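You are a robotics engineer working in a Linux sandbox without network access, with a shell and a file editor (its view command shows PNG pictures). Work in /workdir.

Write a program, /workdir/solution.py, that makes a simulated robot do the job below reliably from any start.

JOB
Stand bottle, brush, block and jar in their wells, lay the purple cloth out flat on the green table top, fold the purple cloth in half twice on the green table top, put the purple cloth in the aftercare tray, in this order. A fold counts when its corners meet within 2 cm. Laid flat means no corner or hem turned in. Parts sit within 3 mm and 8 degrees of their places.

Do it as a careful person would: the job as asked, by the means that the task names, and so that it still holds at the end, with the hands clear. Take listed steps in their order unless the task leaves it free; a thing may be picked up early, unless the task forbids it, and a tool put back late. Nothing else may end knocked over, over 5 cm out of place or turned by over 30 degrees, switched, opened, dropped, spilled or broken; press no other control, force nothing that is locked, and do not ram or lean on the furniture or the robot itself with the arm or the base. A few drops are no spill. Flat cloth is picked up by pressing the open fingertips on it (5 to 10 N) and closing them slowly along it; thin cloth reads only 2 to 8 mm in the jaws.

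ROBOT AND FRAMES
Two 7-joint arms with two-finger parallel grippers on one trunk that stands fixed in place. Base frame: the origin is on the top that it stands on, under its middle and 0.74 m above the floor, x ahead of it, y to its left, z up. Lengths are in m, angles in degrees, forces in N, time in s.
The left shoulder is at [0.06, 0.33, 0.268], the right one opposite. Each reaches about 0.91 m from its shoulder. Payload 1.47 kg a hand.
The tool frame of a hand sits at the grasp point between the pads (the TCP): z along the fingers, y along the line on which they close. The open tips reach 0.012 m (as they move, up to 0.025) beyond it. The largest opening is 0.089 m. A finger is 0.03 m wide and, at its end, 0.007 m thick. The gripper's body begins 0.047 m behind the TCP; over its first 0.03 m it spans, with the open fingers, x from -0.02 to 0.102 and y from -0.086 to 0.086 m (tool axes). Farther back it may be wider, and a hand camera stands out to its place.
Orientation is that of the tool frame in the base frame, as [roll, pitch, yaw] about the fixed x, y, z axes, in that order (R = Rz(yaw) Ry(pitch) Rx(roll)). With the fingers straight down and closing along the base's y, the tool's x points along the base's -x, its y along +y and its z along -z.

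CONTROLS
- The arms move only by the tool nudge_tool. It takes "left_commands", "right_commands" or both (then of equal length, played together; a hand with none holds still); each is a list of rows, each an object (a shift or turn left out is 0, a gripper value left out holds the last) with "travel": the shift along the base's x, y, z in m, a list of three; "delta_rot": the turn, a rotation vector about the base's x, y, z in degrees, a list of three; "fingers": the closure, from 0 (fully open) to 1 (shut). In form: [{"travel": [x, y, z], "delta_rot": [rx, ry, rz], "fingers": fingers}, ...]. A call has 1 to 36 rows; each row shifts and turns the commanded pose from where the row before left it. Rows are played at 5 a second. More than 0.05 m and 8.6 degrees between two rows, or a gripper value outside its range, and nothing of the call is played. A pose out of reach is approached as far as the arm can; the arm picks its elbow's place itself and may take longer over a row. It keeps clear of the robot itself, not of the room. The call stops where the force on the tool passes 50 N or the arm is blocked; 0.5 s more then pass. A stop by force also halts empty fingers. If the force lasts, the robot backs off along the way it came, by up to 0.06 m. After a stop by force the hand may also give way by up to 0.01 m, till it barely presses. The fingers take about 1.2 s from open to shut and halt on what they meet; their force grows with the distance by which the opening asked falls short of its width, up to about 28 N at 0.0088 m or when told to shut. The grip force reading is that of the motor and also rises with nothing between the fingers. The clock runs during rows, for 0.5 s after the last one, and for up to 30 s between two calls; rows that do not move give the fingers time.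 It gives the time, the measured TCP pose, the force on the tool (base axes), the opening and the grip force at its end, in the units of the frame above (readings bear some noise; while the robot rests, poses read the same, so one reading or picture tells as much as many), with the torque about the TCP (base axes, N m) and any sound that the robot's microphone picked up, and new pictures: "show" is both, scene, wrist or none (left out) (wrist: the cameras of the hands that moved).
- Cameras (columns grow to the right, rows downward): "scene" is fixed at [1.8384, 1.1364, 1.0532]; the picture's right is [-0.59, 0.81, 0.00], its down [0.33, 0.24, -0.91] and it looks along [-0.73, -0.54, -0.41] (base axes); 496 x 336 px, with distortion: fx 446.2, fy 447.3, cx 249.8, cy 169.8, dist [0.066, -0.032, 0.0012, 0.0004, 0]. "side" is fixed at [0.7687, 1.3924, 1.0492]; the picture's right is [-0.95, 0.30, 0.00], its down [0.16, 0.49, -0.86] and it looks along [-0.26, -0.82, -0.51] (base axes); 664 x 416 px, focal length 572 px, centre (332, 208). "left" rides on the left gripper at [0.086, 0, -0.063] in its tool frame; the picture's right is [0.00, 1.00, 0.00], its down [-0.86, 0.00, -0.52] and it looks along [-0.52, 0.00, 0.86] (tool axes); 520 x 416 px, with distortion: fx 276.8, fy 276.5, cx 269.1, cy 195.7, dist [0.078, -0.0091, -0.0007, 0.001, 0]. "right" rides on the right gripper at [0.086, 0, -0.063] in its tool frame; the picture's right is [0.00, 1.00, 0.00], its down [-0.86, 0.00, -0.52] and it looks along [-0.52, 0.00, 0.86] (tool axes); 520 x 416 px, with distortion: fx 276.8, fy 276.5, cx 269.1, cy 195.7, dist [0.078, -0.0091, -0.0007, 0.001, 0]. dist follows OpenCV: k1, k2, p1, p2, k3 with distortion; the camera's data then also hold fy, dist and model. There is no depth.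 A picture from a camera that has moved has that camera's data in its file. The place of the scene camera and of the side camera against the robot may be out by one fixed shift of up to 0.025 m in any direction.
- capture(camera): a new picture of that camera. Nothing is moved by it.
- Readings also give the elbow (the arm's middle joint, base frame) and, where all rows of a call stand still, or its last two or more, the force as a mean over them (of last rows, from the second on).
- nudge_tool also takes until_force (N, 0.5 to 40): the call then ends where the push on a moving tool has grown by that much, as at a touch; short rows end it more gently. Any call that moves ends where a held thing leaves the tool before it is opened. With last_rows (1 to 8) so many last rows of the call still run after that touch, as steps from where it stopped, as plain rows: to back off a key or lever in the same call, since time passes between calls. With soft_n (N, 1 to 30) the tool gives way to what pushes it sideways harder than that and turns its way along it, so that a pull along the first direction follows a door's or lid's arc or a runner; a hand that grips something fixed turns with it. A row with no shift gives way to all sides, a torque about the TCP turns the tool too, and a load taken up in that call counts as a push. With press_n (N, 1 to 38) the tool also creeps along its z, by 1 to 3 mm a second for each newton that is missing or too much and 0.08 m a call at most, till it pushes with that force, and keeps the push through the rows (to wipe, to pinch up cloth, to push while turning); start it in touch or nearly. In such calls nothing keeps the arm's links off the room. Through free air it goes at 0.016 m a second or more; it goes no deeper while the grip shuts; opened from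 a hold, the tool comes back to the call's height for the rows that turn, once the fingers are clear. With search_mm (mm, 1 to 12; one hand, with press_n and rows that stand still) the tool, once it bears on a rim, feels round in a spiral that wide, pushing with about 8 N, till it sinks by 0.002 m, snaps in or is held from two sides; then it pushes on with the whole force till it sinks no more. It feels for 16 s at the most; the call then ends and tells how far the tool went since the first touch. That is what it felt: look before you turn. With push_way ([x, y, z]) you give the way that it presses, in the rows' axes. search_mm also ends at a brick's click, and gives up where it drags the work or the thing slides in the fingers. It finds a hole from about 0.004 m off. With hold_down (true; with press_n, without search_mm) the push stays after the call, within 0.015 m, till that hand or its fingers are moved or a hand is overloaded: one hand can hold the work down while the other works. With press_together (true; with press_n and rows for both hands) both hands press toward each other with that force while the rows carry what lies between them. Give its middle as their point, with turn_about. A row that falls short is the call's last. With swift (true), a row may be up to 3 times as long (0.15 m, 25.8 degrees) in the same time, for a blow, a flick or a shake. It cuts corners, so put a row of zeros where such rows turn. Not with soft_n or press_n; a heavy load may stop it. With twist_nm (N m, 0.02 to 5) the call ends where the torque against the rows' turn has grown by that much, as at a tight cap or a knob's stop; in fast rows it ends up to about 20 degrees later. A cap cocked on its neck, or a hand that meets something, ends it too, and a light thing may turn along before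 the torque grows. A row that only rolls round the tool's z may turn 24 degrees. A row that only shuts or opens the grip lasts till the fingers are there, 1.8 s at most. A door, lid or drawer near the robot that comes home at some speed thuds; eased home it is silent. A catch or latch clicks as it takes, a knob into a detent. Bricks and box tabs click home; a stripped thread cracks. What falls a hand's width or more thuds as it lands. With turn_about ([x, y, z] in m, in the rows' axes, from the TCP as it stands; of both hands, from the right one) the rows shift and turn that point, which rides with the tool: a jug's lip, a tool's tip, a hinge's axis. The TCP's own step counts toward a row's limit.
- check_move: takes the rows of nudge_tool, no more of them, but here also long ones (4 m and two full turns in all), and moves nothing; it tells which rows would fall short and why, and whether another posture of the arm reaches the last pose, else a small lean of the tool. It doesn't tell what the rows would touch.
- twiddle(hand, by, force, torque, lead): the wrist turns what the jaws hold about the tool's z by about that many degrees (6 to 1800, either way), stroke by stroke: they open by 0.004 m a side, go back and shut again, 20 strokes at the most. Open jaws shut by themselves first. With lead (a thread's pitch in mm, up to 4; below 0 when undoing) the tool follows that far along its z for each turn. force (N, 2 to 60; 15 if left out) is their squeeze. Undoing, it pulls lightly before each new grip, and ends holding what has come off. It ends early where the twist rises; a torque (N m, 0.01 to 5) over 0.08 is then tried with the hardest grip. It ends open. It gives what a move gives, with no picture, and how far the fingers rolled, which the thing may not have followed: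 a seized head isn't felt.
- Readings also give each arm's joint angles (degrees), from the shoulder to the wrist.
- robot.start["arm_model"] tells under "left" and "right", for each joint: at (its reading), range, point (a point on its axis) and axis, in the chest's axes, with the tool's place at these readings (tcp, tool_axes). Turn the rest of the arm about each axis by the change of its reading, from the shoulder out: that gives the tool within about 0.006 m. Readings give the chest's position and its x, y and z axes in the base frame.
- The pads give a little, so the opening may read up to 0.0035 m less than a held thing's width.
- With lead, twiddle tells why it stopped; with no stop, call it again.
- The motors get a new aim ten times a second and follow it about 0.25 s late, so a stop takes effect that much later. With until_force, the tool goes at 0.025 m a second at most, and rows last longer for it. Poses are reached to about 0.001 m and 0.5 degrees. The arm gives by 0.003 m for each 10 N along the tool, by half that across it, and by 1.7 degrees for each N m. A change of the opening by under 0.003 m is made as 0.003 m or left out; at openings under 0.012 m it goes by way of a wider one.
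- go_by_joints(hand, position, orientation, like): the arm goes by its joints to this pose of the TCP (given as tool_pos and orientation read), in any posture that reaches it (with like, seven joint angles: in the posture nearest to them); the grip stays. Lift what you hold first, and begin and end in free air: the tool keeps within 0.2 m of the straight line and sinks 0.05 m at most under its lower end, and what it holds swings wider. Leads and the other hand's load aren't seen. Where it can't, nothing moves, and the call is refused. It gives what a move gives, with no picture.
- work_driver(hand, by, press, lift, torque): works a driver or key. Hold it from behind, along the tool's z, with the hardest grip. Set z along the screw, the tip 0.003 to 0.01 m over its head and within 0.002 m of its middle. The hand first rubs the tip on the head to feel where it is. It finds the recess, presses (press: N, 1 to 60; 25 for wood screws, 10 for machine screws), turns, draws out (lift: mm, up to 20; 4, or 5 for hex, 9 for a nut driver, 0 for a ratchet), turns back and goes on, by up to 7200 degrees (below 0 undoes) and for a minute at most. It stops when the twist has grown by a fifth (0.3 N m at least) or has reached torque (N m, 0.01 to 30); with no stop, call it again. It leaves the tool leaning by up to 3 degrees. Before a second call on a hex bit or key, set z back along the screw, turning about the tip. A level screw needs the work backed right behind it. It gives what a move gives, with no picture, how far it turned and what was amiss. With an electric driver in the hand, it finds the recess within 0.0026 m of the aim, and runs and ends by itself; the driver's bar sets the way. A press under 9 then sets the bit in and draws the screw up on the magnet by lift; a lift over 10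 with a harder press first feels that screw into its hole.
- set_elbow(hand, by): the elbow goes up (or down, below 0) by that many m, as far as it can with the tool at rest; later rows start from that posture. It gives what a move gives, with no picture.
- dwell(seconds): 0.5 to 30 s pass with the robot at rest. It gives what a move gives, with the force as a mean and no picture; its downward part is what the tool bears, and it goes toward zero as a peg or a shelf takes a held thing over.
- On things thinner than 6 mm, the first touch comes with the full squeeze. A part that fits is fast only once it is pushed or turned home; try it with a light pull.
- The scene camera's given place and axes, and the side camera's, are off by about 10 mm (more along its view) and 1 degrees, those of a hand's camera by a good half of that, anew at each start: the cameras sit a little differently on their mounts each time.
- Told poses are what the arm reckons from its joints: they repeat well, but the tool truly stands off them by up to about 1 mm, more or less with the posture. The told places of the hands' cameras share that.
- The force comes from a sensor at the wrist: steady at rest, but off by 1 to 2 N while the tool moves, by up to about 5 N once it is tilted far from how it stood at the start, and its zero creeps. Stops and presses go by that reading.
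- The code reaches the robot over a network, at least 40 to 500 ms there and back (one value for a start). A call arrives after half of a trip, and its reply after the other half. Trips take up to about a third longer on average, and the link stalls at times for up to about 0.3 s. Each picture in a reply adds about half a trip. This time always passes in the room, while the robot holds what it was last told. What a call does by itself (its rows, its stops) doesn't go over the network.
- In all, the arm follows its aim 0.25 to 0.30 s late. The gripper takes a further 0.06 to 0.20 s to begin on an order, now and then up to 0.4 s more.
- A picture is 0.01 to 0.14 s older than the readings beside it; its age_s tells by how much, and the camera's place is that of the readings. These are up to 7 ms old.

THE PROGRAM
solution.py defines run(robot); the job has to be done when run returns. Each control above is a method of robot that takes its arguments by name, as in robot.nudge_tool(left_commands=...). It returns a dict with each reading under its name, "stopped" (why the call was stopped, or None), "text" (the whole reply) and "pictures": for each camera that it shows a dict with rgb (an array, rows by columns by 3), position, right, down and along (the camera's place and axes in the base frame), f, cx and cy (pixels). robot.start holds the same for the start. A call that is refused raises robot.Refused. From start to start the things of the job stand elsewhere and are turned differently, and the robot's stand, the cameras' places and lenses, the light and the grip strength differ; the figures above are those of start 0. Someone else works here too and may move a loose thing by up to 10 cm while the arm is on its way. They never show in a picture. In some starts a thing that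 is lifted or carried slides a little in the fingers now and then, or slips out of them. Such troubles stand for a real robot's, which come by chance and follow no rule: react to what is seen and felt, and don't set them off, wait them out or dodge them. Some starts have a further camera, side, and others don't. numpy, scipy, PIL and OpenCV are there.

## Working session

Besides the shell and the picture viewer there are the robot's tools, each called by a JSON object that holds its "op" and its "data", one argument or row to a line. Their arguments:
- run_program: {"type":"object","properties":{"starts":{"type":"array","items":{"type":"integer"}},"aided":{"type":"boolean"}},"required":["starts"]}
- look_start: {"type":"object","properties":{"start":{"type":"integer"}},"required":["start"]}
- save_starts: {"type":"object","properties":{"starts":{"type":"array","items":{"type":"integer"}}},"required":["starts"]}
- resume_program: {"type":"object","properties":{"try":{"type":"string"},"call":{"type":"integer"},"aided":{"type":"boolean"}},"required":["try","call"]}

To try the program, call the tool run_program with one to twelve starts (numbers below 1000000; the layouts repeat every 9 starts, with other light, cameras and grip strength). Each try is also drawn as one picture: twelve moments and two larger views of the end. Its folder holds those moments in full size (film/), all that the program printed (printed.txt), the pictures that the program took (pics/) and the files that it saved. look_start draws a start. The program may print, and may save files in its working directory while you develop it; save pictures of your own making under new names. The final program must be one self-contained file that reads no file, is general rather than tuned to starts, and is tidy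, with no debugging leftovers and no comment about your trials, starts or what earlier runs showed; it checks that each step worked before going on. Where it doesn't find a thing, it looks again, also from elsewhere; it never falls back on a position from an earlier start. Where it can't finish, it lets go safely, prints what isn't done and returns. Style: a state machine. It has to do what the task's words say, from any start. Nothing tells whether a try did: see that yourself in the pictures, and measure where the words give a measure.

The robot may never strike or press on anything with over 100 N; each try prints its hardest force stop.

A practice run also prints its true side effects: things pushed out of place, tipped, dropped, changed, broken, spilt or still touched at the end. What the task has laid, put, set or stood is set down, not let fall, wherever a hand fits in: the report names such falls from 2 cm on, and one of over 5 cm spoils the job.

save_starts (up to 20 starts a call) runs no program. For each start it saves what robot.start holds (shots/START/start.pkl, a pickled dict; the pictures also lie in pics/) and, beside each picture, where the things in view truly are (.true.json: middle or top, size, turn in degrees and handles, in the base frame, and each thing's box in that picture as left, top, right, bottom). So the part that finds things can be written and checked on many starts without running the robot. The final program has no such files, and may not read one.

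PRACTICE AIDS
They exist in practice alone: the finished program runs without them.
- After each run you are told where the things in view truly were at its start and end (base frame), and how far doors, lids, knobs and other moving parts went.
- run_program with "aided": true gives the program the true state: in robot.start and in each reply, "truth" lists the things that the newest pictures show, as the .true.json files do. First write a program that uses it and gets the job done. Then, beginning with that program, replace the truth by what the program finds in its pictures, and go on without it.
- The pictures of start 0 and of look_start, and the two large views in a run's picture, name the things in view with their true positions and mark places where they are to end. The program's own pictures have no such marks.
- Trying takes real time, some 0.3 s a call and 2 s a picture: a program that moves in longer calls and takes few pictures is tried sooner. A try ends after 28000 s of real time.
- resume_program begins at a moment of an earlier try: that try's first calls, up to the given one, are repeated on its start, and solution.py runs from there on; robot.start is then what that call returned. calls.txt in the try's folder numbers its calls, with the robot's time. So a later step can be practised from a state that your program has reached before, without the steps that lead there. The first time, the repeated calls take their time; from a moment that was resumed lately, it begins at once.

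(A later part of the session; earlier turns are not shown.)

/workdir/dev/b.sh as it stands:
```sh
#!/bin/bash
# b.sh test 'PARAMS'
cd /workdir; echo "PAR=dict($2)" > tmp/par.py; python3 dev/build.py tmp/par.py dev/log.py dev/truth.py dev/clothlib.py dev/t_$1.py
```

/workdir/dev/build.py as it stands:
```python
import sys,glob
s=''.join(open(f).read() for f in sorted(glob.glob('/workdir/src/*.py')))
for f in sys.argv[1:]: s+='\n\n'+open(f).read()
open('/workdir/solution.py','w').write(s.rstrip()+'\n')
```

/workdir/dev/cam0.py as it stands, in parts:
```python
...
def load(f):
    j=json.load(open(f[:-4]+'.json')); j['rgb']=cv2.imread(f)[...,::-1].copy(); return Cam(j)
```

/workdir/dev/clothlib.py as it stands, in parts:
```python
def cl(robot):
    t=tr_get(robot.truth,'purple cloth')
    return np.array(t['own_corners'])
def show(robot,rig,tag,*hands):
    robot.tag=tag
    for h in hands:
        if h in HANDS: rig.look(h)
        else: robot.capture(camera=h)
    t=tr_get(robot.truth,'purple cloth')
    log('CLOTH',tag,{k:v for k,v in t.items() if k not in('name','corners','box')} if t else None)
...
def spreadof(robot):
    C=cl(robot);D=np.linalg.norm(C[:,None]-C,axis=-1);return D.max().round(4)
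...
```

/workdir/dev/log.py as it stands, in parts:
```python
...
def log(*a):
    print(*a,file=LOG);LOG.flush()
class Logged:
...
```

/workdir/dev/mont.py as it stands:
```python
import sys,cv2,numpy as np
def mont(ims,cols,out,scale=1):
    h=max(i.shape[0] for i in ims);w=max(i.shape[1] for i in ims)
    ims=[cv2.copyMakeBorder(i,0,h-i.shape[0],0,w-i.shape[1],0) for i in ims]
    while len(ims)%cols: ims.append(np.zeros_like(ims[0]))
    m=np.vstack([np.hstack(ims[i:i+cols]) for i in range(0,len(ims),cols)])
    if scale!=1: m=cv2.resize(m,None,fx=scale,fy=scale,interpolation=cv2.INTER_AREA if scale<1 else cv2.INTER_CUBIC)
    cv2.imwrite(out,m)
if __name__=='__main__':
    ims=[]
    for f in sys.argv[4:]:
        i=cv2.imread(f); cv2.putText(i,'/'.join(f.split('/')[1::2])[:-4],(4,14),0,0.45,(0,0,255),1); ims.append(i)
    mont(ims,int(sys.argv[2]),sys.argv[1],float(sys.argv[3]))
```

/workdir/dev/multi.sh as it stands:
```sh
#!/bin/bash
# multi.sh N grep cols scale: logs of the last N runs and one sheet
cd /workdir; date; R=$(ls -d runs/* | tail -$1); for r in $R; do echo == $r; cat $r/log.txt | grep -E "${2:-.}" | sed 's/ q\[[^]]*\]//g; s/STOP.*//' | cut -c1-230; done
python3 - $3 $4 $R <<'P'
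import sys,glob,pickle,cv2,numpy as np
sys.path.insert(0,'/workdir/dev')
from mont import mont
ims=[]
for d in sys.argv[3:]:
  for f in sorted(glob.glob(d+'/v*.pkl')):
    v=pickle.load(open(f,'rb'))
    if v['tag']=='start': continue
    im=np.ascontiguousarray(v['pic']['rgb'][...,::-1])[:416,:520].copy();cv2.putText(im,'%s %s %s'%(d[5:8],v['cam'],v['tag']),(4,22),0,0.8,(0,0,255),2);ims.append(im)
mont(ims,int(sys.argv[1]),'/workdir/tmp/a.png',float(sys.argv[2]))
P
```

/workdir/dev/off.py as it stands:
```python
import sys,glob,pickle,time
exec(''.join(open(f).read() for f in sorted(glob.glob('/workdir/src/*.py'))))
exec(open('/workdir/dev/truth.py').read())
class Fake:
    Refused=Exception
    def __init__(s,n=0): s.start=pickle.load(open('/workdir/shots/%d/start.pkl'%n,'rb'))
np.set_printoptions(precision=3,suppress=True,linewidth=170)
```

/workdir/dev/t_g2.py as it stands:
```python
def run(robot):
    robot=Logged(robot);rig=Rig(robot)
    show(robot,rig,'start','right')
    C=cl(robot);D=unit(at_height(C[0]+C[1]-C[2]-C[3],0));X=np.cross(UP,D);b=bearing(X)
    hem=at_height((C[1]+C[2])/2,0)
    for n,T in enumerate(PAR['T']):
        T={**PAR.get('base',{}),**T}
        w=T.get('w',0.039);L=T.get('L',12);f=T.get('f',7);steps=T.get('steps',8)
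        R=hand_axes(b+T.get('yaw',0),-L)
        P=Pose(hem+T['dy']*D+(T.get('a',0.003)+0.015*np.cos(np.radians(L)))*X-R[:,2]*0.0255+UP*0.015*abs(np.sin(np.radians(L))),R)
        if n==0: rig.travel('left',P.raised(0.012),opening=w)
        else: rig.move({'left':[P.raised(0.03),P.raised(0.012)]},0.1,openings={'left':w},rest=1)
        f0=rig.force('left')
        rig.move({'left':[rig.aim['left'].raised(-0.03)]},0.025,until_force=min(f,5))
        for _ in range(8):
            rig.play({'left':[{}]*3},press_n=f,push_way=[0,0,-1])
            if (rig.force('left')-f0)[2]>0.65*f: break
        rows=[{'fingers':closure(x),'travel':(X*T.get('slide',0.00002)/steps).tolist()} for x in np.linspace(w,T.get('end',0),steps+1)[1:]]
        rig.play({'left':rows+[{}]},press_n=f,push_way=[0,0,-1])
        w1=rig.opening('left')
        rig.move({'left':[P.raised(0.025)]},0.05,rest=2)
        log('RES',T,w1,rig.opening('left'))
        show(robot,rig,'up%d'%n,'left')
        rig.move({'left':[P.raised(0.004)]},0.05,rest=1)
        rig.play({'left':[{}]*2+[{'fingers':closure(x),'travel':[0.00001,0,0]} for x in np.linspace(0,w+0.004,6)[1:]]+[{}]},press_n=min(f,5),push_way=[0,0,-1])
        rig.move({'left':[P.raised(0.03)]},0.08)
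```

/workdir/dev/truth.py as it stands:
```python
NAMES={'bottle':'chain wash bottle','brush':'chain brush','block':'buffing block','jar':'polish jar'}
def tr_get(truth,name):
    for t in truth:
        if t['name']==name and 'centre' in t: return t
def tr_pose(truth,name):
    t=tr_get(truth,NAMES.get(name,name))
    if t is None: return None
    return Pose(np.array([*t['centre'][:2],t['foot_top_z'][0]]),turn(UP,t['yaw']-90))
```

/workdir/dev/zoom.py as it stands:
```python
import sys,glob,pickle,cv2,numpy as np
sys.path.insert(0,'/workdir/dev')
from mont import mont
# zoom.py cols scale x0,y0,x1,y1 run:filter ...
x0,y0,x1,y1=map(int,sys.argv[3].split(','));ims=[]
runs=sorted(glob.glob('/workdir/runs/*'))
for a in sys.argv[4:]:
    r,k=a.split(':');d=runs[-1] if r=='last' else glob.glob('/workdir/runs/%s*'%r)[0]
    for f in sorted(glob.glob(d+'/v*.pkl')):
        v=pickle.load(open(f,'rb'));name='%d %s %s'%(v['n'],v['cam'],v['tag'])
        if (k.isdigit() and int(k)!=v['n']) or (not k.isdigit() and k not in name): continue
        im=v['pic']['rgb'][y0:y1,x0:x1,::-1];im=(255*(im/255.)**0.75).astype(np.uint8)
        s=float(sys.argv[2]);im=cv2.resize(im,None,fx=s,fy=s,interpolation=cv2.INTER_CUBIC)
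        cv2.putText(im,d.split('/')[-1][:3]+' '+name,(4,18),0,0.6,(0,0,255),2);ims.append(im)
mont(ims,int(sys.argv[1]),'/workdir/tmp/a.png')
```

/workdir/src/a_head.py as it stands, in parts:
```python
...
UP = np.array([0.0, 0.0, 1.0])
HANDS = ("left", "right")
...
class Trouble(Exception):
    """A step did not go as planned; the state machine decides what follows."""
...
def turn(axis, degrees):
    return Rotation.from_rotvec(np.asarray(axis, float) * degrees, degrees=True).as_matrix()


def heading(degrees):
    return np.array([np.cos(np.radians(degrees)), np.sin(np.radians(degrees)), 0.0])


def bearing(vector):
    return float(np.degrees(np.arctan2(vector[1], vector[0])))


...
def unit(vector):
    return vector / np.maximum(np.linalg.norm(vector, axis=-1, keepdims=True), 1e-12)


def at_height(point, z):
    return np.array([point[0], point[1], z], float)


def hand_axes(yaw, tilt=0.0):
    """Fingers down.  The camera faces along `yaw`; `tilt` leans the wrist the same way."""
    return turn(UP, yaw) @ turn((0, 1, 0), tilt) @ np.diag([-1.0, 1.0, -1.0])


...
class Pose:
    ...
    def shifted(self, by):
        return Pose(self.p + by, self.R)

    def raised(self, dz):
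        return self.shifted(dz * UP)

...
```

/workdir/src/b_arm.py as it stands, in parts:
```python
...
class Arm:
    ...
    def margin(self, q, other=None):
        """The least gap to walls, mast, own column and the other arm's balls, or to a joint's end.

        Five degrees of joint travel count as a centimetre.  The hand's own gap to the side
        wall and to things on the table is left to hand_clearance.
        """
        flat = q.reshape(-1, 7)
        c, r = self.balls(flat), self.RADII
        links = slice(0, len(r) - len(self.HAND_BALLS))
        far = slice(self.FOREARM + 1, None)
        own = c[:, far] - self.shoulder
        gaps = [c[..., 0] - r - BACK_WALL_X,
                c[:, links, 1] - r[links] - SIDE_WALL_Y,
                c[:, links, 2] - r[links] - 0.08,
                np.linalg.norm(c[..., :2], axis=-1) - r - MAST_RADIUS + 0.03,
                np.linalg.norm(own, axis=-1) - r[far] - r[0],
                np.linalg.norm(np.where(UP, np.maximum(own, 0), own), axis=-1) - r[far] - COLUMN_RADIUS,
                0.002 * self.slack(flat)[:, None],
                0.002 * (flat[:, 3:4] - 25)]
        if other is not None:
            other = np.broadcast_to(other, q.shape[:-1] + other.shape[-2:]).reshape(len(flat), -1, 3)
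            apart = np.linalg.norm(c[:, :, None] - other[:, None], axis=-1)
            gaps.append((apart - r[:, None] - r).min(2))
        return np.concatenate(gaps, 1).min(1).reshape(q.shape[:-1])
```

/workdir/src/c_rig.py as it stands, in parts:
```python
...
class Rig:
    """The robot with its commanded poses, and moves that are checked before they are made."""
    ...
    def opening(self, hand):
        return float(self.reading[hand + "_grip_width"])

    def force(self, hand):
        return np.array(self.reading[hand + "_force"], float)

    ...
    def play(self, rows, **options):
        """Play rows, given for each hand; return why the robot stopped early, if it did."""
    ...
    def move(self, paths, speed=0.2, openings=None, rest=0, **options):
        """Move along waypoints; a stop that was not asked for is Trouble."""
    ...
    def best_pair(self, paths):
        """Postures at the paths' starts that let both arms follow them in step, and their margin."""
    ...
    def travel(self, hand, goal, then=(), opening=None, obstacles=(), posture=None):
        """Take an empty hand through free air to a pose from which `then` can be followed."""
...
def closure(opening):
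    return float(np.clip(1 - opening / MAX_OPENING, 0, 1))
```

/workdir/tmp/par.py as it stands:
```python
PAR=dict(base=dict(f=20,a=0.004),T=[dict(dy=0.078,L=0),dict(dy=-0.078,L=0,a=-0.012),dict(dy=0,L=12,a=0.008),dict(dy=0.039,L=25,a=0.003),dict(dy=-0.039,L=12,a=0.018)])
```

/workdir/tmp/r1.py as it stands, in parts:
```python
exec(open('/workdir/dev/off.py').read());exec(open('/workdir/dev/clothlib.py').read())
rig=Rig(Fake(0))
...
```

View /workdir/tmp/a.png

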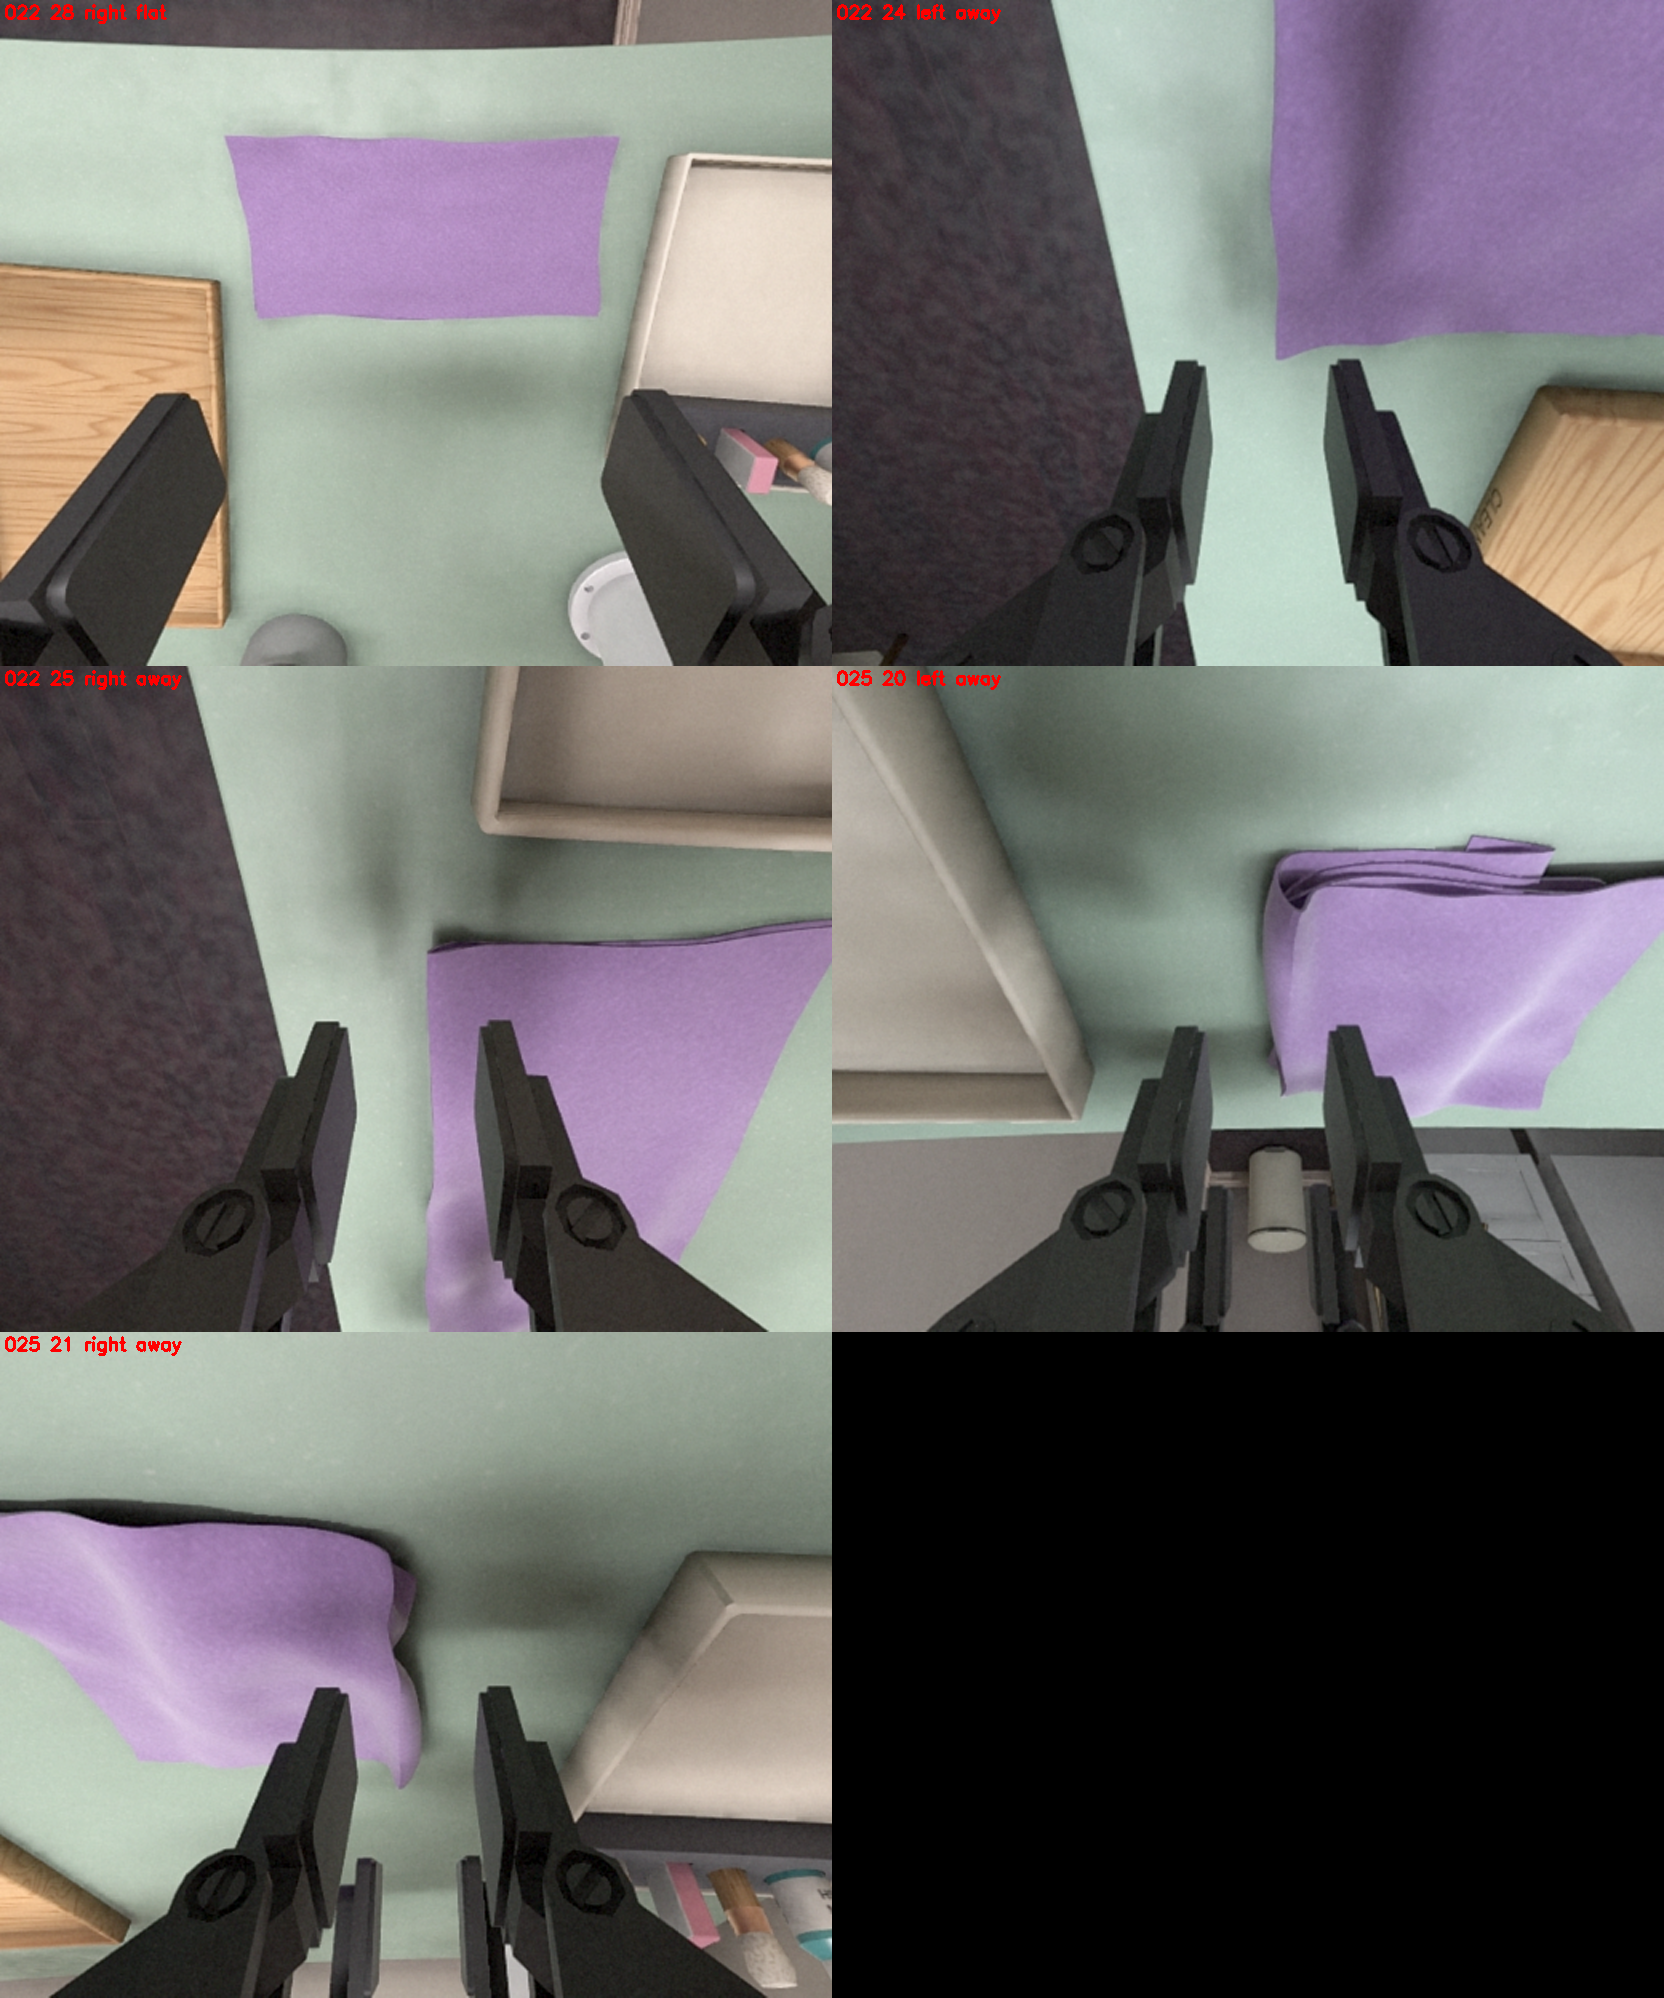

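```bash
cd /workdir && sed -i 's|^cd /workdir; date;|cd /workdir; rm -f tmp/a.png; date;|' dev/multi.sh && sed -i "s|^    hem=at_height((C\[1\]+C\[2\])/2,0)|&\n    rig.travel('right',Pose(np.array([0.45,-0.45,0.25]),hand_axes(180)))|" dev/t_g2.py && dev/b.sh g2 "base=dict(f=7,a=0.004),T=[dict(dy=0.078,L=0),dict(dy=-0.078,L=0,a=-0.012),dict(dy=0,L=12,a=0.008),dict(dy=0.039,L=25,a=0.003),dict(dy=-0.039,L=12,a=0.018)]"
```

```text
(no output)
```

{"op": "resume_program", "data": {
  "try": "022_start0",
  "call": 161,
  "aided": true
}}

```text
start 0: the program ran to its end; ended at 431 s after 48 calls; force stops 0; side effects: none; picture: runs/043_start0/film.png
truly, at the start (base frame, m): aftercare tray middle [0.339, -0.394, 0.014], turned 86.0 degrees; chain wash bottle middle [0.187, -0.213, 0.04], turned 103.0 degrees; chain brush middle [0.267, -0.153, 0.038], turned 98.0 degrees; buffing block middle [0.357, -0.254, 0.03], turned 100.0 degrees; polish jar middle [0.466, -0.193, 0.021], turned 91.0 degrees; purple cloth middle [0.341, 0.232, 0.013], its own corners [[0.457, 0.168, 0.001], [0.467, 0.328, 0.003], [0.196, 0.3, 0.001], [0.206, 0.143, 0.007]], 62% lying open; green table top top [0.185, -0.072, 0.0], turned -90.0 degrees; aftercare tray top [0.371, -0.396, 0.004], turned -94.0 degrees; wooden tray middle [0.228, 0.145, 0.009], turned 85.0 degrees
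truly, at the end (base frame, m): aftercare tray middle [0.338, -0.395, 0.014], turned 85.0 degrees; chain wash bottle middle [0.241, -0.455, 0.044], turned 57.0 degrees; chain brush middle [0.245, -0.412, 0.042], turned 78.0 degrees; buffing block middle [0.247, -0.375, 0.034], turned 86.0 degrees; polish jar middle [0.252, -0.327, 0.025], turned 91.0 degrees; purple cloth middle [0.398, -0.136, 0.004], its own corners [[0.309, -0.239, 0.001], [0.335, -0.271, 0.001], [0.328, -0.021, 0.001], [0.326, -0.031, 0.01]], 48% lying open; green table top top [0.185, -0.072, 0.0], turned -90.0 degrees; aftercare tray top [0.37, -0.398, 0.004], turned -95.0 degrees; wooden tray middle [0.228, 0.145, 0.009], turned 85.0 degrees
```

```bash
cd /workdir && dev/b.sh g2 "base=dict(f=20,a=0.004),T=[dict(dy=0.078,L=0),dict(dy=-0.078,L=0,a=-0.012),dict(dy=0,L=12,a=0.008),dict(dy=0.039,L=25,a=0.003),dict(dy=-0.039,L=12,a=0.018)]"
```

```text
(no output)
```

{"op": "resume_program", "data": {
  "try": "022_start0",
  "call": 161,
  "aided": true
}}

```text
start 0: the program ran to its end; ended at 433 s after 48 calls; force stops 0; side effects: none; picture: runs/044_start0/film.png
truly, at the start (base frame, m): aftercare tray middle [0.339, -0.394, 0.014], turned 86.0 degrees; chain wash bottle middle [0.187, -0.213, 0.04], turned 103.0 degrees; chain brush middle [0.267, -0.153, 0.038], turned 98.0 degrees; buffing block middle [0.357, -0.254, 0.03], turned 100.0 degrees; polish jar middle [0.466, -0.193, 0.021], turned 91.0 degrees; purple cloth middle [0.341, 0.232, 0.013], its own corners [[0.457, 0.168, 0.001], [0.467, 0.328, 0.003], [0.196, 0.3, 0.001], [0.206, 0.143, 0.007]], 62% lying open; green table top top [0.185, -0.072, 0.0], turned -90.0 degrees; aftercare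 tray top [0.371, -0.396, 0.004], turned -94.0 degrees; wooden tray middle [0.228, 0.145, 0.009], turned 85.0 degrees
truly, at the end (base frame, m): aftercare tray middle [0.338, -0.395, 0.014], turned 85.0 degrees; chain wash bottle middle [0.241, -0.455, 0.044], turned 57.0 degrees; chain brush middle [0.245, -0.412, 0.042], turned 78.0 degrees; buffing block middle [0.247, -0.375, 0.034], turned 86.0 degrees; polish jar middle [0.252, -0.327, 0.025], turned 91.0 degrees; purple cloth middle [0.402, -0.134, 0.004], its own corners [[0.32, -0.256, 0.003], [0.324, -0.259, 0.001], [0.351, 0.006, 0.001], [0.345, -0.01, 0.007]], 50% lying open; green table top top [0.185, -0.072, 0.0], turned -90.0 degrees; aftercare tray top [0.37, -0.398, 0.004], turned -95.0 degrees; wooden tray middle [0.228, 0.145, 0.009], turned 85.0 degrees
```

```bash
cd /workdir && dev/multi.sh 2 RES 5 0.62; python3 dev/zoom.py 5 1.5 160,120,380,300 043:up 044:up
```

```text
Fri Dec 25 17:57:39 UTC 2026
== runs/043_start0
RES {'f': 7, 'a': 0.004, 'dy': 0.078, 'L': 0} 0.0048 0.0023
RES {'f': 7, 'a': -0.012, 'dy': -0.078, 'L': 0} 0.0023 0.0023
RES {'f': 7, 'a': 0.008, 'dy': 0, 'L': 12} 0.0069 0.0044
RES {'f': 7, 'a': 0.003, 'dy': 0.039, 'L': 25} 0.0048 0.0023
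RES {'f': 7, 'a': 0.018, 'dy': -0.039, 'L': 12} 0.0048 0.0032
== runs/044_start0
RES {'f': 20, 'a': 0.004, 'dy': 0.078, 'L': 0} 0.0076 0.0021
RES {'f': 20, 'a': -0.012, 'dy': -0.078, 'L': 0} 0.0076 0.0039
RES {'f': 20, 'a': 0.008, 'dy': 0, 'L': 12} 0.008 0.0032
RES {'f': 20, 'a': 0.003, 'dy': 0.039, 'L': 25} 0.0076 0.0032
RES {'f': 20, 'a': 0.018, 'dy': -0.039, 'L': 12} 0.0053 0.0032
```

View /workdir/tmp/a.png

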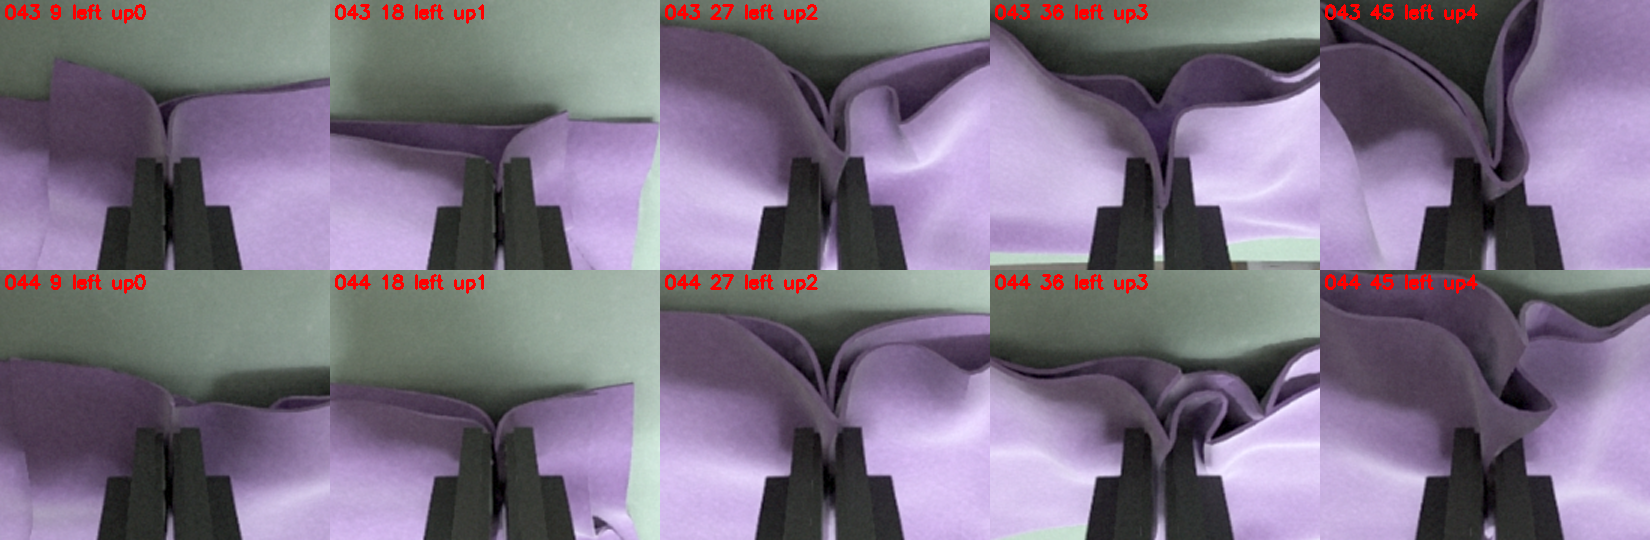

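```bash
cd /workdir && sed -i 's|c\[:, links, 2\] - r\[links\] - 0.08,|c[:, links, 2] - r[links] - 0.055,|' src/b_arm.py && cat >> dev/clothlib.py <<'E'
def both_to(rig,P,opening):
    q,m=rig.best_pair(P);log('margin',m)
    if m<0.015: raise Trouble('margin %f'%m)
    for h in ('right','left'): rig.travel(h,P[h][0],opening=opening,posture=q[h])
    rig.move({h:P[h][1:2] for h in HANDS},0.2,rest=1)
def press_close(rig,hands,w,f,steps,end=0):
    f0={h:rig.force(h) for h in hands}
    for hand in hands:
        rig.move({hand:[rig.aim[hand].raised(-0.04)]},0.025,until_force=5)
    for _ in range(8):
        rig.play({h:[{}]*3 for h in hands},press_n=f,push_way=[0,0,-1])
        if all((rig.force(h)-f0[h])[2]>0.65*f for h in hands): break
    rig.play({h:[{'fingers':closure(x),'travel':[0,0,1e-5]} for x in np.linspace(w,end,steps+1)[1:]]+[{}] for h in hands},press_n=f,push_way=[0,0,-1])
    log('GRIP',[(rig.opening(h),rig.reading[h+'_grip_force']) for h in hands])
def report(robot,tag=''):
    C=cl(robot);log('SPREAD',tag,spreadof(robot),((C-C.mean(0))*1000).round().astype(int).tolist())
E
cat > dev/t_f6.py <<'E'
def run(robot):
    robot=Logged(robot);rig=Rig(robot)
    show(robot,rig,'start','right')
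    C=cl(robot);w=PAR['w'];sg=PAR.get('sg',1);roll=PAR.get('roll',0);L=PAR.get('L',13)
    D=unit(at_height(C[0]+C[1]-C[2]-C[3],0));X=np.cross(UP,D);D=sg*D
    hem=at_height(C.mean(0),0)
    pts={'left':hem+PAR.get('a',0.018)*X,'right':hem+PAR.get('b',0.121)*X};b=bearing(X)
    def B(c,r=0,e=PAR.get('e',0.0),w=0.02):
        out={}
        for h,k,yaw in (('left',-1,0),('right',1,180)):
            R=turn(X,sg*r)@hand_axes(b+yaw,-L)
            out[h]=Pose(pts[h]+c-k*e/2*X-R[:,2]*0.0255+UP*0.015*abs(np.sin(np.radians(L))),R)
        return out
    H=0.137-w/2
    way=[B(0.15*UP,e=0),B(0.008*UP,e=0),B((H+0.025)*UP),B(-0.11*D+(H+0.025)*UP,roll/2),B(-0.09*D+(H-0.003)*UP,roll*0.7),B((-0.09+0.42*H)*D+0.85*H*UP,roll),B((-0.09+1.2*H)*D+0.34*H*UP,roll),B((-0.09+1.5*H)*D+0.016*UP,roll),B((-0.085+1.5*H)*D+0.009*UP,roll)]
    P={h:[p[h] for p in way] for h in HANDS}
    both_to(rig,P,w)
    press_close(rig,HANDS,w,PAR.get('f',7),PAR.get('steps',12),PAR.get('end',0))
    show(robot,rig,'pinched','left','right')
    rig.move({h:P[h][2:4] for h in HANDS},0.1,rest=2)
    log('GRIP up',[rig.opening(h) for h in HANDS])
    show(robot,rig,'up','left','right')
    rig.move({h:P[h][4:] for h in HANDS},0.1,rest=2)
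    show(robot,rig,'down','left');report(robot,'held')
    rig.move({h:[rig.aim[h].shifted(0.008*UP+0.005*D)] for h in HANDS},0.02,openings={h:0.02 for h in HANDS},rest=2)
    rig.move({h:[rig.aim[h].shifted(0.04*UP+0.04*D)] for h in HANDS},0.05,rest=2)
    show(robot,rig,'away','left','right')
    report(robot,PAR)
E
dev/b.sh f6 "w=0.076,f=18,sg=-1,roll=40"
```

```text
(no output)
```

{"op": "resume_program", "data": {
  "try": "022_start0",
  "call": 161,
  "aided": true
}}

```text
start 0: the program crashed; ended at 353 s after 13 calls; force stops 0; side effects: none; picture: runs/045_start0/film.png
truly, at the start (base frame, m): aftercare tray middle [0.339, -0.394, 0.014], turned 86.0 degrees; chain wash bottle middle [0.187, -0.213, 0.04], turned 103.0 degrees; chain brush middle [0.267, -0.153, 0.038], turned 98.0 degrees; buffing block middle [0.357, -0.254, 0.03], turned 100.0 degrees; polish jar middle [0.466, -0.193, 0.021], turned 91.0 degrees; purple cloth middle [0.341, 0.232, 0.013], its own corners [[0.457, 0.168, 0.001], [0.467, 0.328, 0.003], [0.196, 0.3, 0.001], [0.206, 0.143, 0.007]], 62% lying open; green table top top [0.185, -0.072, 0.0], turned -90.0 degrees; aftercare tray top [0.371, -0.396, 0.004], turned -94.0 degrees; wooden tray middle [0.228, 0.145, 0.009], turned 85.0 degrees
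truly, at the end (base frame, m): aftercare tray middle [0.338, -0.395, 0.014], turned 85.0 degrees; chain brush middle [0.245, -0.412, 0.042], turned 78.0 degrees; buffing block middle [0.247, -0.375, 0.034], turned 86.0 degrees; polish jar middle [0.252, -0.327, 0.025], turned 91.0 degrees; purple cloth middle [0.406, -0.136, 0.006], its own corners [[0.327, -0.232, 0.002], [0.328, -0.234, 0.001], [0.334, -0.036, 0.001], [0.327, -0.048, 0.009]], 42% lying open; green table top top [0.185, -0.072, 0.0], turned -90.0 degrees; aftercare tray top [0.37, -0.398, 0.004], turned -95.0 degrees; wooden tray middle [0.228, 0.145, 0.009], turned 85.0 degrees
Traceback (most recent call last):
  File "solution.py", line 814, in run
    rig.move({h:P[h][2:4] for h in HANDS},0.1,rest=2)
    ~~~~~~~~^^^^^^^^^^^^^^^^^^^^^^^^^^^^^^^^^^^^^^^^^
  File "solution.py", line 353, in move
    raise Trouble(stop)
<run_path>.Trouble: stopped in row 4 (left hand): the held thing left the tool; the commanded pose is now the measured one
```

```bash
cd /workdir && dev/multi.sh 1 "GRIP|SPREAD|margin" 4 0.8
```

```text
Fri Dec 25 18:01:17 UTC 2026
== runs/045_start0
margin 0.04317410061131236
GRIP [(0.0741, 9.5), (0.0384, 0.1)]
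```

View /workdir/tmp/a.png

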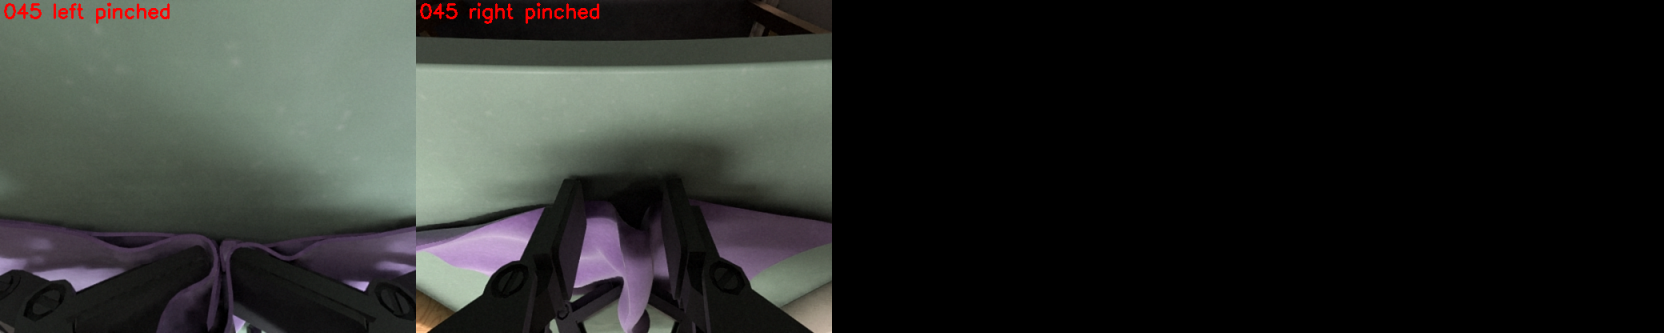

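```bash
cd /workdir && cat runs/045_start0/log.txt | sed 's/ q\[[^]]*\]//g' | grep -v CLOTH | cut -c1-330 | tail -9; dev/b.sh f6 "w=0.076,f=8,sg=-1,roll=40,steps=16"
```

```text
  #6 324s nudge  l p[0.366, -0.1334, 0.0358] F[-0.2, -0.1, 0.0] w0.0759 r p[0.4806, -0.1351, 0.036] F[-0.1, 0.0, 0.3] w0.0764  
  #7 326s nudge {'until_force': 5} l p[0.3662, -0.1345, 0.0232] F[0.1, 0.0, 2.1] w0.0759 STOP stopped in row 6 (left hand): the force on the tool changed by as much as was asked 
  #8 328s nudge {'until_force': 5} r p[0.4809, -0.1356, 0.0201] F[0.3, 0.2, 1.1] w0.0768 STOP stopped in row 6 (right hand): the force on the tool changed by as much as was asked 
  #9 329s nudge {'press_n': 18, 'push_way': [0, 0, -1]} l p[0.3669, -0.1378, 0.021] F[-0.5, 0.1, 12.8] w0.0784 r p[0.4817, -0.134, 0.019] F[-4.9, -1.7, 17.5] w0.0789  
  #10 352s nudge {'press_n': 18, 'push_way': [0, 0, -1]} l p[0.3685, -0.1388, -0.0059] F[-1.2, 1.6, 7.5] w0.0741 r p[0.4858, -0.1374, 0.0273] F[-0.1, -0.5, 0.4] w0.0384 STOP stopped in row 6 (right hand): the held thing left the tool 
GRIP [(0.0741, 9.5), (0.0384, 0.1)]
  #11 capture left pinched
  #12 capture right pinched
  #13 353s nudge  l p[0.3681, -0.1353, 0.0492] F[-0.6, 0.5, 0.1] w0.0396 r p[0.4838, -0.136, 0.0736] F[0.1, -0.2, 0.2] w0.0384 STOP stopped in row 4 (left hand): the held thing left the tool 
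```

{"op": "resume_program", "data": {
  "try": "022_start0",
  "call": 161,
  "aided": true
}}

```text
start 0: the program ran to its end; ended at 356 s after 21 calls; force stops 0; side effects: none; picture: runs/046_start0/film.png
truly, at the start (base frame, m): aftercare tray middle [0.339, -0.394, 0.014], turned 86.0 degrees; chain wash bottle middle [0.187, -0.213, 0.04], turned 103.0 degrees; chain brush middle [0.267, -0.153, 0.038], turned 98.0 degrees; buffing block middle [0.357, -0.254, 0.03], turned 100.0 degrees; polish jar middle [0.466, -0.193, 0.021], turned 91.0 degrees; purple cloth middle [0.341, 0.232, 0.013], its own corners [[0.457, 0.168, 0.001], [0.467, 0.328, 0.003], [0.196, 0.3, 0.001], [0.206, 0.143, 0.007]], 62% lying open; green table top top [0.185, -0.072, 0.0], turned -90.0 degrees; aftercare tray top [0.371, -0.396, 0.004], turned -94.0 degrees; wooden tray middle [0.228, 0.145, 0.009], turned 85.0 degrees
truly, at the end (base frame, m): aftercare tray middle [0.338, -0.395, 0.014], turned 85.0 degrees; chain wash bottle middle [0.241, -0.455, 0.044], turned 57.0 degrees; chain brush middle [0.245, -0.412, 0.042], turned 78.0 degrees; buffing block middle [0.247, -0.375, 0.034], turned 86.0 degrees; polish jar middle [0.252, -0.327, 0.025], turned 91.0 degrees; purple cloth middle [0.421, -0.112, 0.007], its own corners [[0.357, -0.179, 0.004], [0.369, -0.187, 0.002], [0.364, -0.186, 0.001], [0.351, -0.168, 0.001]], 25% lying open; green table top top [0.185, -0.072, 0.0], turned -90.0 degrees; aftercare tray top [0.37, -0.398, 0.004], turned -95.0 degrees; wooden tray middle [0.228, 0.145, 0.009], turned 85.0 degrees
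```

```bash
cd /workdir && dev/multi.sh 1 "GRIP|SPREAD|margin" 4 0.8
```

```text
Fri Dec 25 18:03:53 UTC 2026
== runs/046_start0
margin 0.04317410061131236
GRIP [(0.008, 11.1), (0.0069, 7.3)]
GRIP up [0.0055, 0.006]
SPREAD held 0.0262 [[-4, 1, 2], [9, -7, 0], [3, -6, -1], [-9, 12, -1]]
SPREAD {'w': 0.076, 'f': 8, 'sg': -1, 'roll': 40, 'steps': 16} 0.0262 [[-3, 1, 2], [9, -7, 0], [4, -6, -1], [-9, 12, -1]]
```

View /workdir/tmp/a.png

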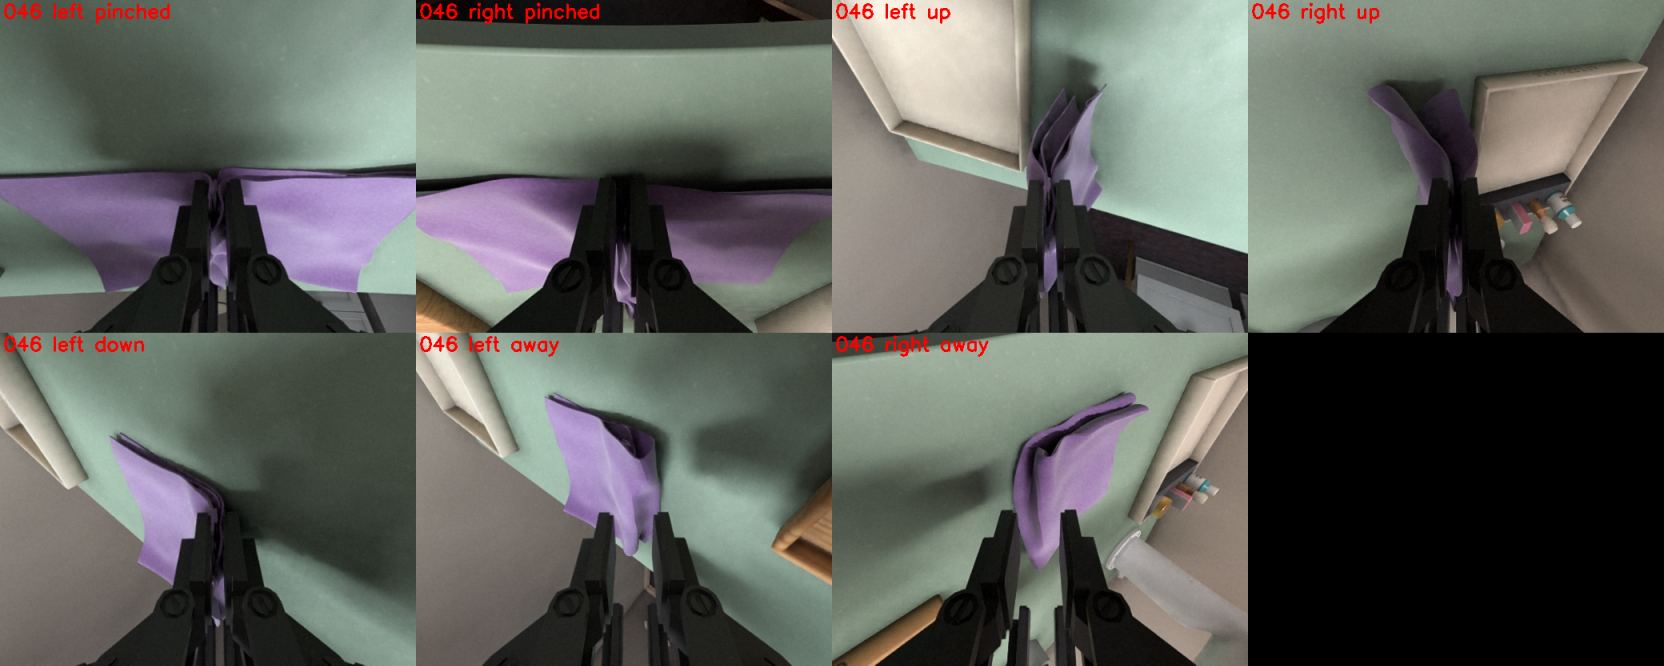

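```bash
cd /workdir && cat > tmp/r2.py <<'E'
exec(open('/workdir/dev/off.py').read());exec(open('/workdir/dev/clothlib.py').read())
def B(c,b,s,L,roll,first):
    out={}
    for h,k,yaw in ((first,-1,0),(HANDS[1-HANDS.index(first)],1,180)):
        R=turn(heading(b),roll)@hand_axes(b+yaw,-L)
        out[h]=Pose(np.array(c,float)+k*s/2*heading(b)-R[:,2]*0.0255,R)
    return out
for n in (0,1,6):
  rig=Rig(Fake(n));print(n,rig.arms['left'].shoulder,rig.arms['right'].shoulder,rig.arms['left'].range[3])
  for y in (-0.04,-0.07,-0.10,-0.14):
    r=[]
    for roll in (10,20,30,40):
        way=[B((0.50,y,0.15),90,0.105,13,0,'right'),B((0.535,y,-0.005),90,0.105,13,roll,'right'),B((0.41,y,0.13),90,0.105,13,0,'right'),B((0.29,y,0.012),90,0.105,13,-45,'right')]
        q,m=rig.best_pair({h:[p[h] for p in way] for h in HANDS});r.append(float(round(m,3)))
    print(y,r,flush=True)
E
time python3 tmp/r2.py; python3 - <<'E'
import json,glob
for n in range(18):
    f=glob.glob('/workdir/shots/%d/pics/*scene.true.json'%n)[0]
    t=json.load(open(f)); t=t if isinstance(t,list) else t.get('things',t)
    print(n,[ {k:v for k,v in x.items() if k not in('box','name')} for x in t if x['name']=='green table top'])
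E
```

```text
0 [0.06  0.33  0.268] [ 0.06  -0.33   0.268] [ -3. 181.]
-0.04 [0.009, -0.091, -0.088, -0.086]
-0.07 [0.003, 0.003, 0.001, 0.001]
-0.1 [-0.01, -0.021, -0.02, -1.0]
-0.14 [-0.027, -0.027, -0.067, -1.0]
1 [0.06  0.33  0.268] [ 0.06  -0.33   0.268] [ -3. 181.]
-0.04 [0.01, -0.091, -0.089, 0.009]
-0.07 [0.003, 0.003, 0.0, 0.0]
-0.1 [-0.01, -0.021, -0.02, -1.0]
-0.14 [-0.027, -0.027, -0.068, -1.0]
6 [0.06  0.33  0.268] [ 0.06  -0.33   0.268] [ -3. 181.]
-0.04 [0.009, -0.091, -0.089, -0.086]
-0.07 [0.003, 0.003, 0.0, 0.0]
-0.1 [-0.009, -0.021, -0.02, -1.0]
-0.14 [-0.027, -0.027, -0.064, -1.0]
0 [{'top': [0.185, -0.072, 0.0], 'size': [0.895, 0.71], 'yaw': -90.0}]
1 [{'top': [0.185, -0.072, 0.0], 'size': [0.895, 0.71], 'yaw': -90.0}]
2 [{'top': [0.185, -0.073, 0.0], 'size': [0.895, 0.71], 'yaw': -90.0}]
3 [{'top': [0.185, -0.073, 0.0], 'size': [0.895, 0.71], 'yaw': -90.0}]
4 [{'top': [0.185, -0.072, 0.0], 'size': [0.895, 0.71], 'yaw': -90.0}]
5 [{'top': [0.185, -0.072, 0.0], 'size': [0.895, 0.71], 'yaw': -90.0}]
6 [{'top': [0.185, -0.072, 0.0], 'size': [0.895, 0.71], 'yaw': -90.0}]
7 [{'top': [0.185, -0.073, 0.0], 'size': [0.895, 0.71], 'yaw': -90.0}]
8 [{'top': [0.185, -0.073, 0.0], 'size': [0.895, 0.71], 'yaw': -90.0}]
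9 [{'top': [0.185, -0.072, 0.0], 'size': [0.895, 0.71], 'yaw': -90.0}]
10 [{'top': [0.185, -0.072, 0.0], 'size': [0.895, 0.71], 'yaw': -90.0}]
11 [{'top': [0.185, -0.073, 0.0], 'size': [0.895, 0.71], 'yaw': -90.0}]
12 [{'top': [0.185, -0.073, 0.0], 'size': [0.895, 0.71], 'yaw': -90.0}]
13 [{'top': [0.185, -0.072, 0.0], 'size': [0.895, 0.71], 'yaw': -90.0}]
14 [{'top': [0.185, -0.072, 0.0], 'size': [0.895, 0.71], 'yaw': -90.0}]
15 [{'top': [0.185, -0.072, 0.0], 'size': [0.895, 0.71], 'yaw': -90.0}]
16 [{'top': [0.185, -0.072, 0.0], 'size': [0.895, 0.71], 'yaw': -90.0}]
17 [{'top': [0.185, -0.073, 0.0], 'size': [0.895, 0.71], 'yaw': -90.0}]
real	0m10.048s
user	0m10.003s
sys	0m0.128s
```

```bash
cd /workdir && cat > tmp/r2.py <<'E'
exec(open('/workdir/dev/off.py').read());exec(open('/workdir/dev/clothlib.py').read())
def B(c,b,s,L,roll,first):
    out={}
    for h,k,yaw in ((first,-1,0),(HANDS[1-HANDS.index(first)],1,180)):
        R=turn(heading(b),roll)@hand_axes(b+yaw,-L)
        out[h]=Pose(np.array(c,float)+k*s/2*heading(b)-R[:,2]*0.0255,R)
    return out
rig=Rig(Fake(0))
for end in (0,-15,-30):
  for y in (-0.04,-0.07,-0.10,-0.14):
    r=[]
    for roll in (10,20,30,40,50):
        way=[B((0.50,y,0.15),90,0.105,13,0,'right'),B((0.535,y,-0.005),90,0.105,13,roll,'right'),B((0.41,y,0.13),90,0.105,13,0,'right'),B((0.29,y,0.012),90,0.105,13,end,'right')]
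        q,m=rig.best_pair({h:[p[h] for p in way] for h in HANDS});r.append(float(round(m,3)))
    print(end,y,r,flush=True)
print('trays')
for first in HANDS:
 for (x,y,sg) in ((0.38,-0.30,1),(0.44,-0.30,1),(0.30,0.05,-1),(0.36,0.11,-1)):
    r=[]
    for roll in (20,35,50,60):
        way=[B((x,y,0.15),0,0.105,13,0,first),B((x,y,0.025),0,0.105,13,sg*roll,first),B((x,y+sg*0.12,0.13),0,0.105,13,0,first),B((x,y+sg*0.24,0.012),0,0.105,13,-sg*35,first)]
        q,m=rig.best_pair({h:[p[h] for p in way] for h in HANDS});r.append(float(round(m,3)))
    print(first,x,y,r,flush=True)
E
time python3 tmp/r2.py
```

```text
0 -0.04 [0.039, 0.039, 0.039, 0.026, -1.0]
0 -0.07 [0.036, 0.036, 0.036, 0.026, -1.0]
0 -0.1 [0.03, 0.03, 0.03, -1.0, -1.0]
0 -0.14 [0.027, 0.027, 0.026, -1.0, -1.0]
-15 -0.04 [0.036, 0.03, 0.035, 0.026, -1.0]
-15 -0.07 [0.028, 0.028, 0.028, 0.026, -1.0]
-15 -0.1 [0.04, 0.021, 0.021, -1.0, -1.0]
-15 -0.14 [0.039, 0.011, 0.011, -1.0, -1.0]
-30 -0.04 [0.031, 0.016, 0.016, 0.016, -1.0]
-30 -0.07 [0.002, 0.002, 0.002, 0.002, -1.0]
-30 -0.1 [0.002, -0.0, 0.001, -1.0, -1.0]
-30 -0.14 [-0.009, -0.009, -0.008, -1.0, -1.0]
trays
left 0.38 -0.3 [-1.0, -1.0, -1.0, -1.0]
left 0.44 -0.3 [-1.0, -1.0, -1.0, -1.0]
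left 0.3 0.05 [0.019, 0.015, 0.017, -1.0]
left 0.36 0.11 [0.029, -1.0, -1.0, -1.0]
right 0.38 -0.3 [-1.0, -1.0, -1.0, -1.0]
right 0.44 -0.3 [-1.0, -1.0, -1.0, -1.0]
right 0.3 0.05 [-1.0, -1.0, -1.0, -1.0]
right 0.36 0.11 [-1.0, -1.0, -1.0, -1.0]
real	0m18.167s
user	0m18.081s
sys	0m0.203s
```

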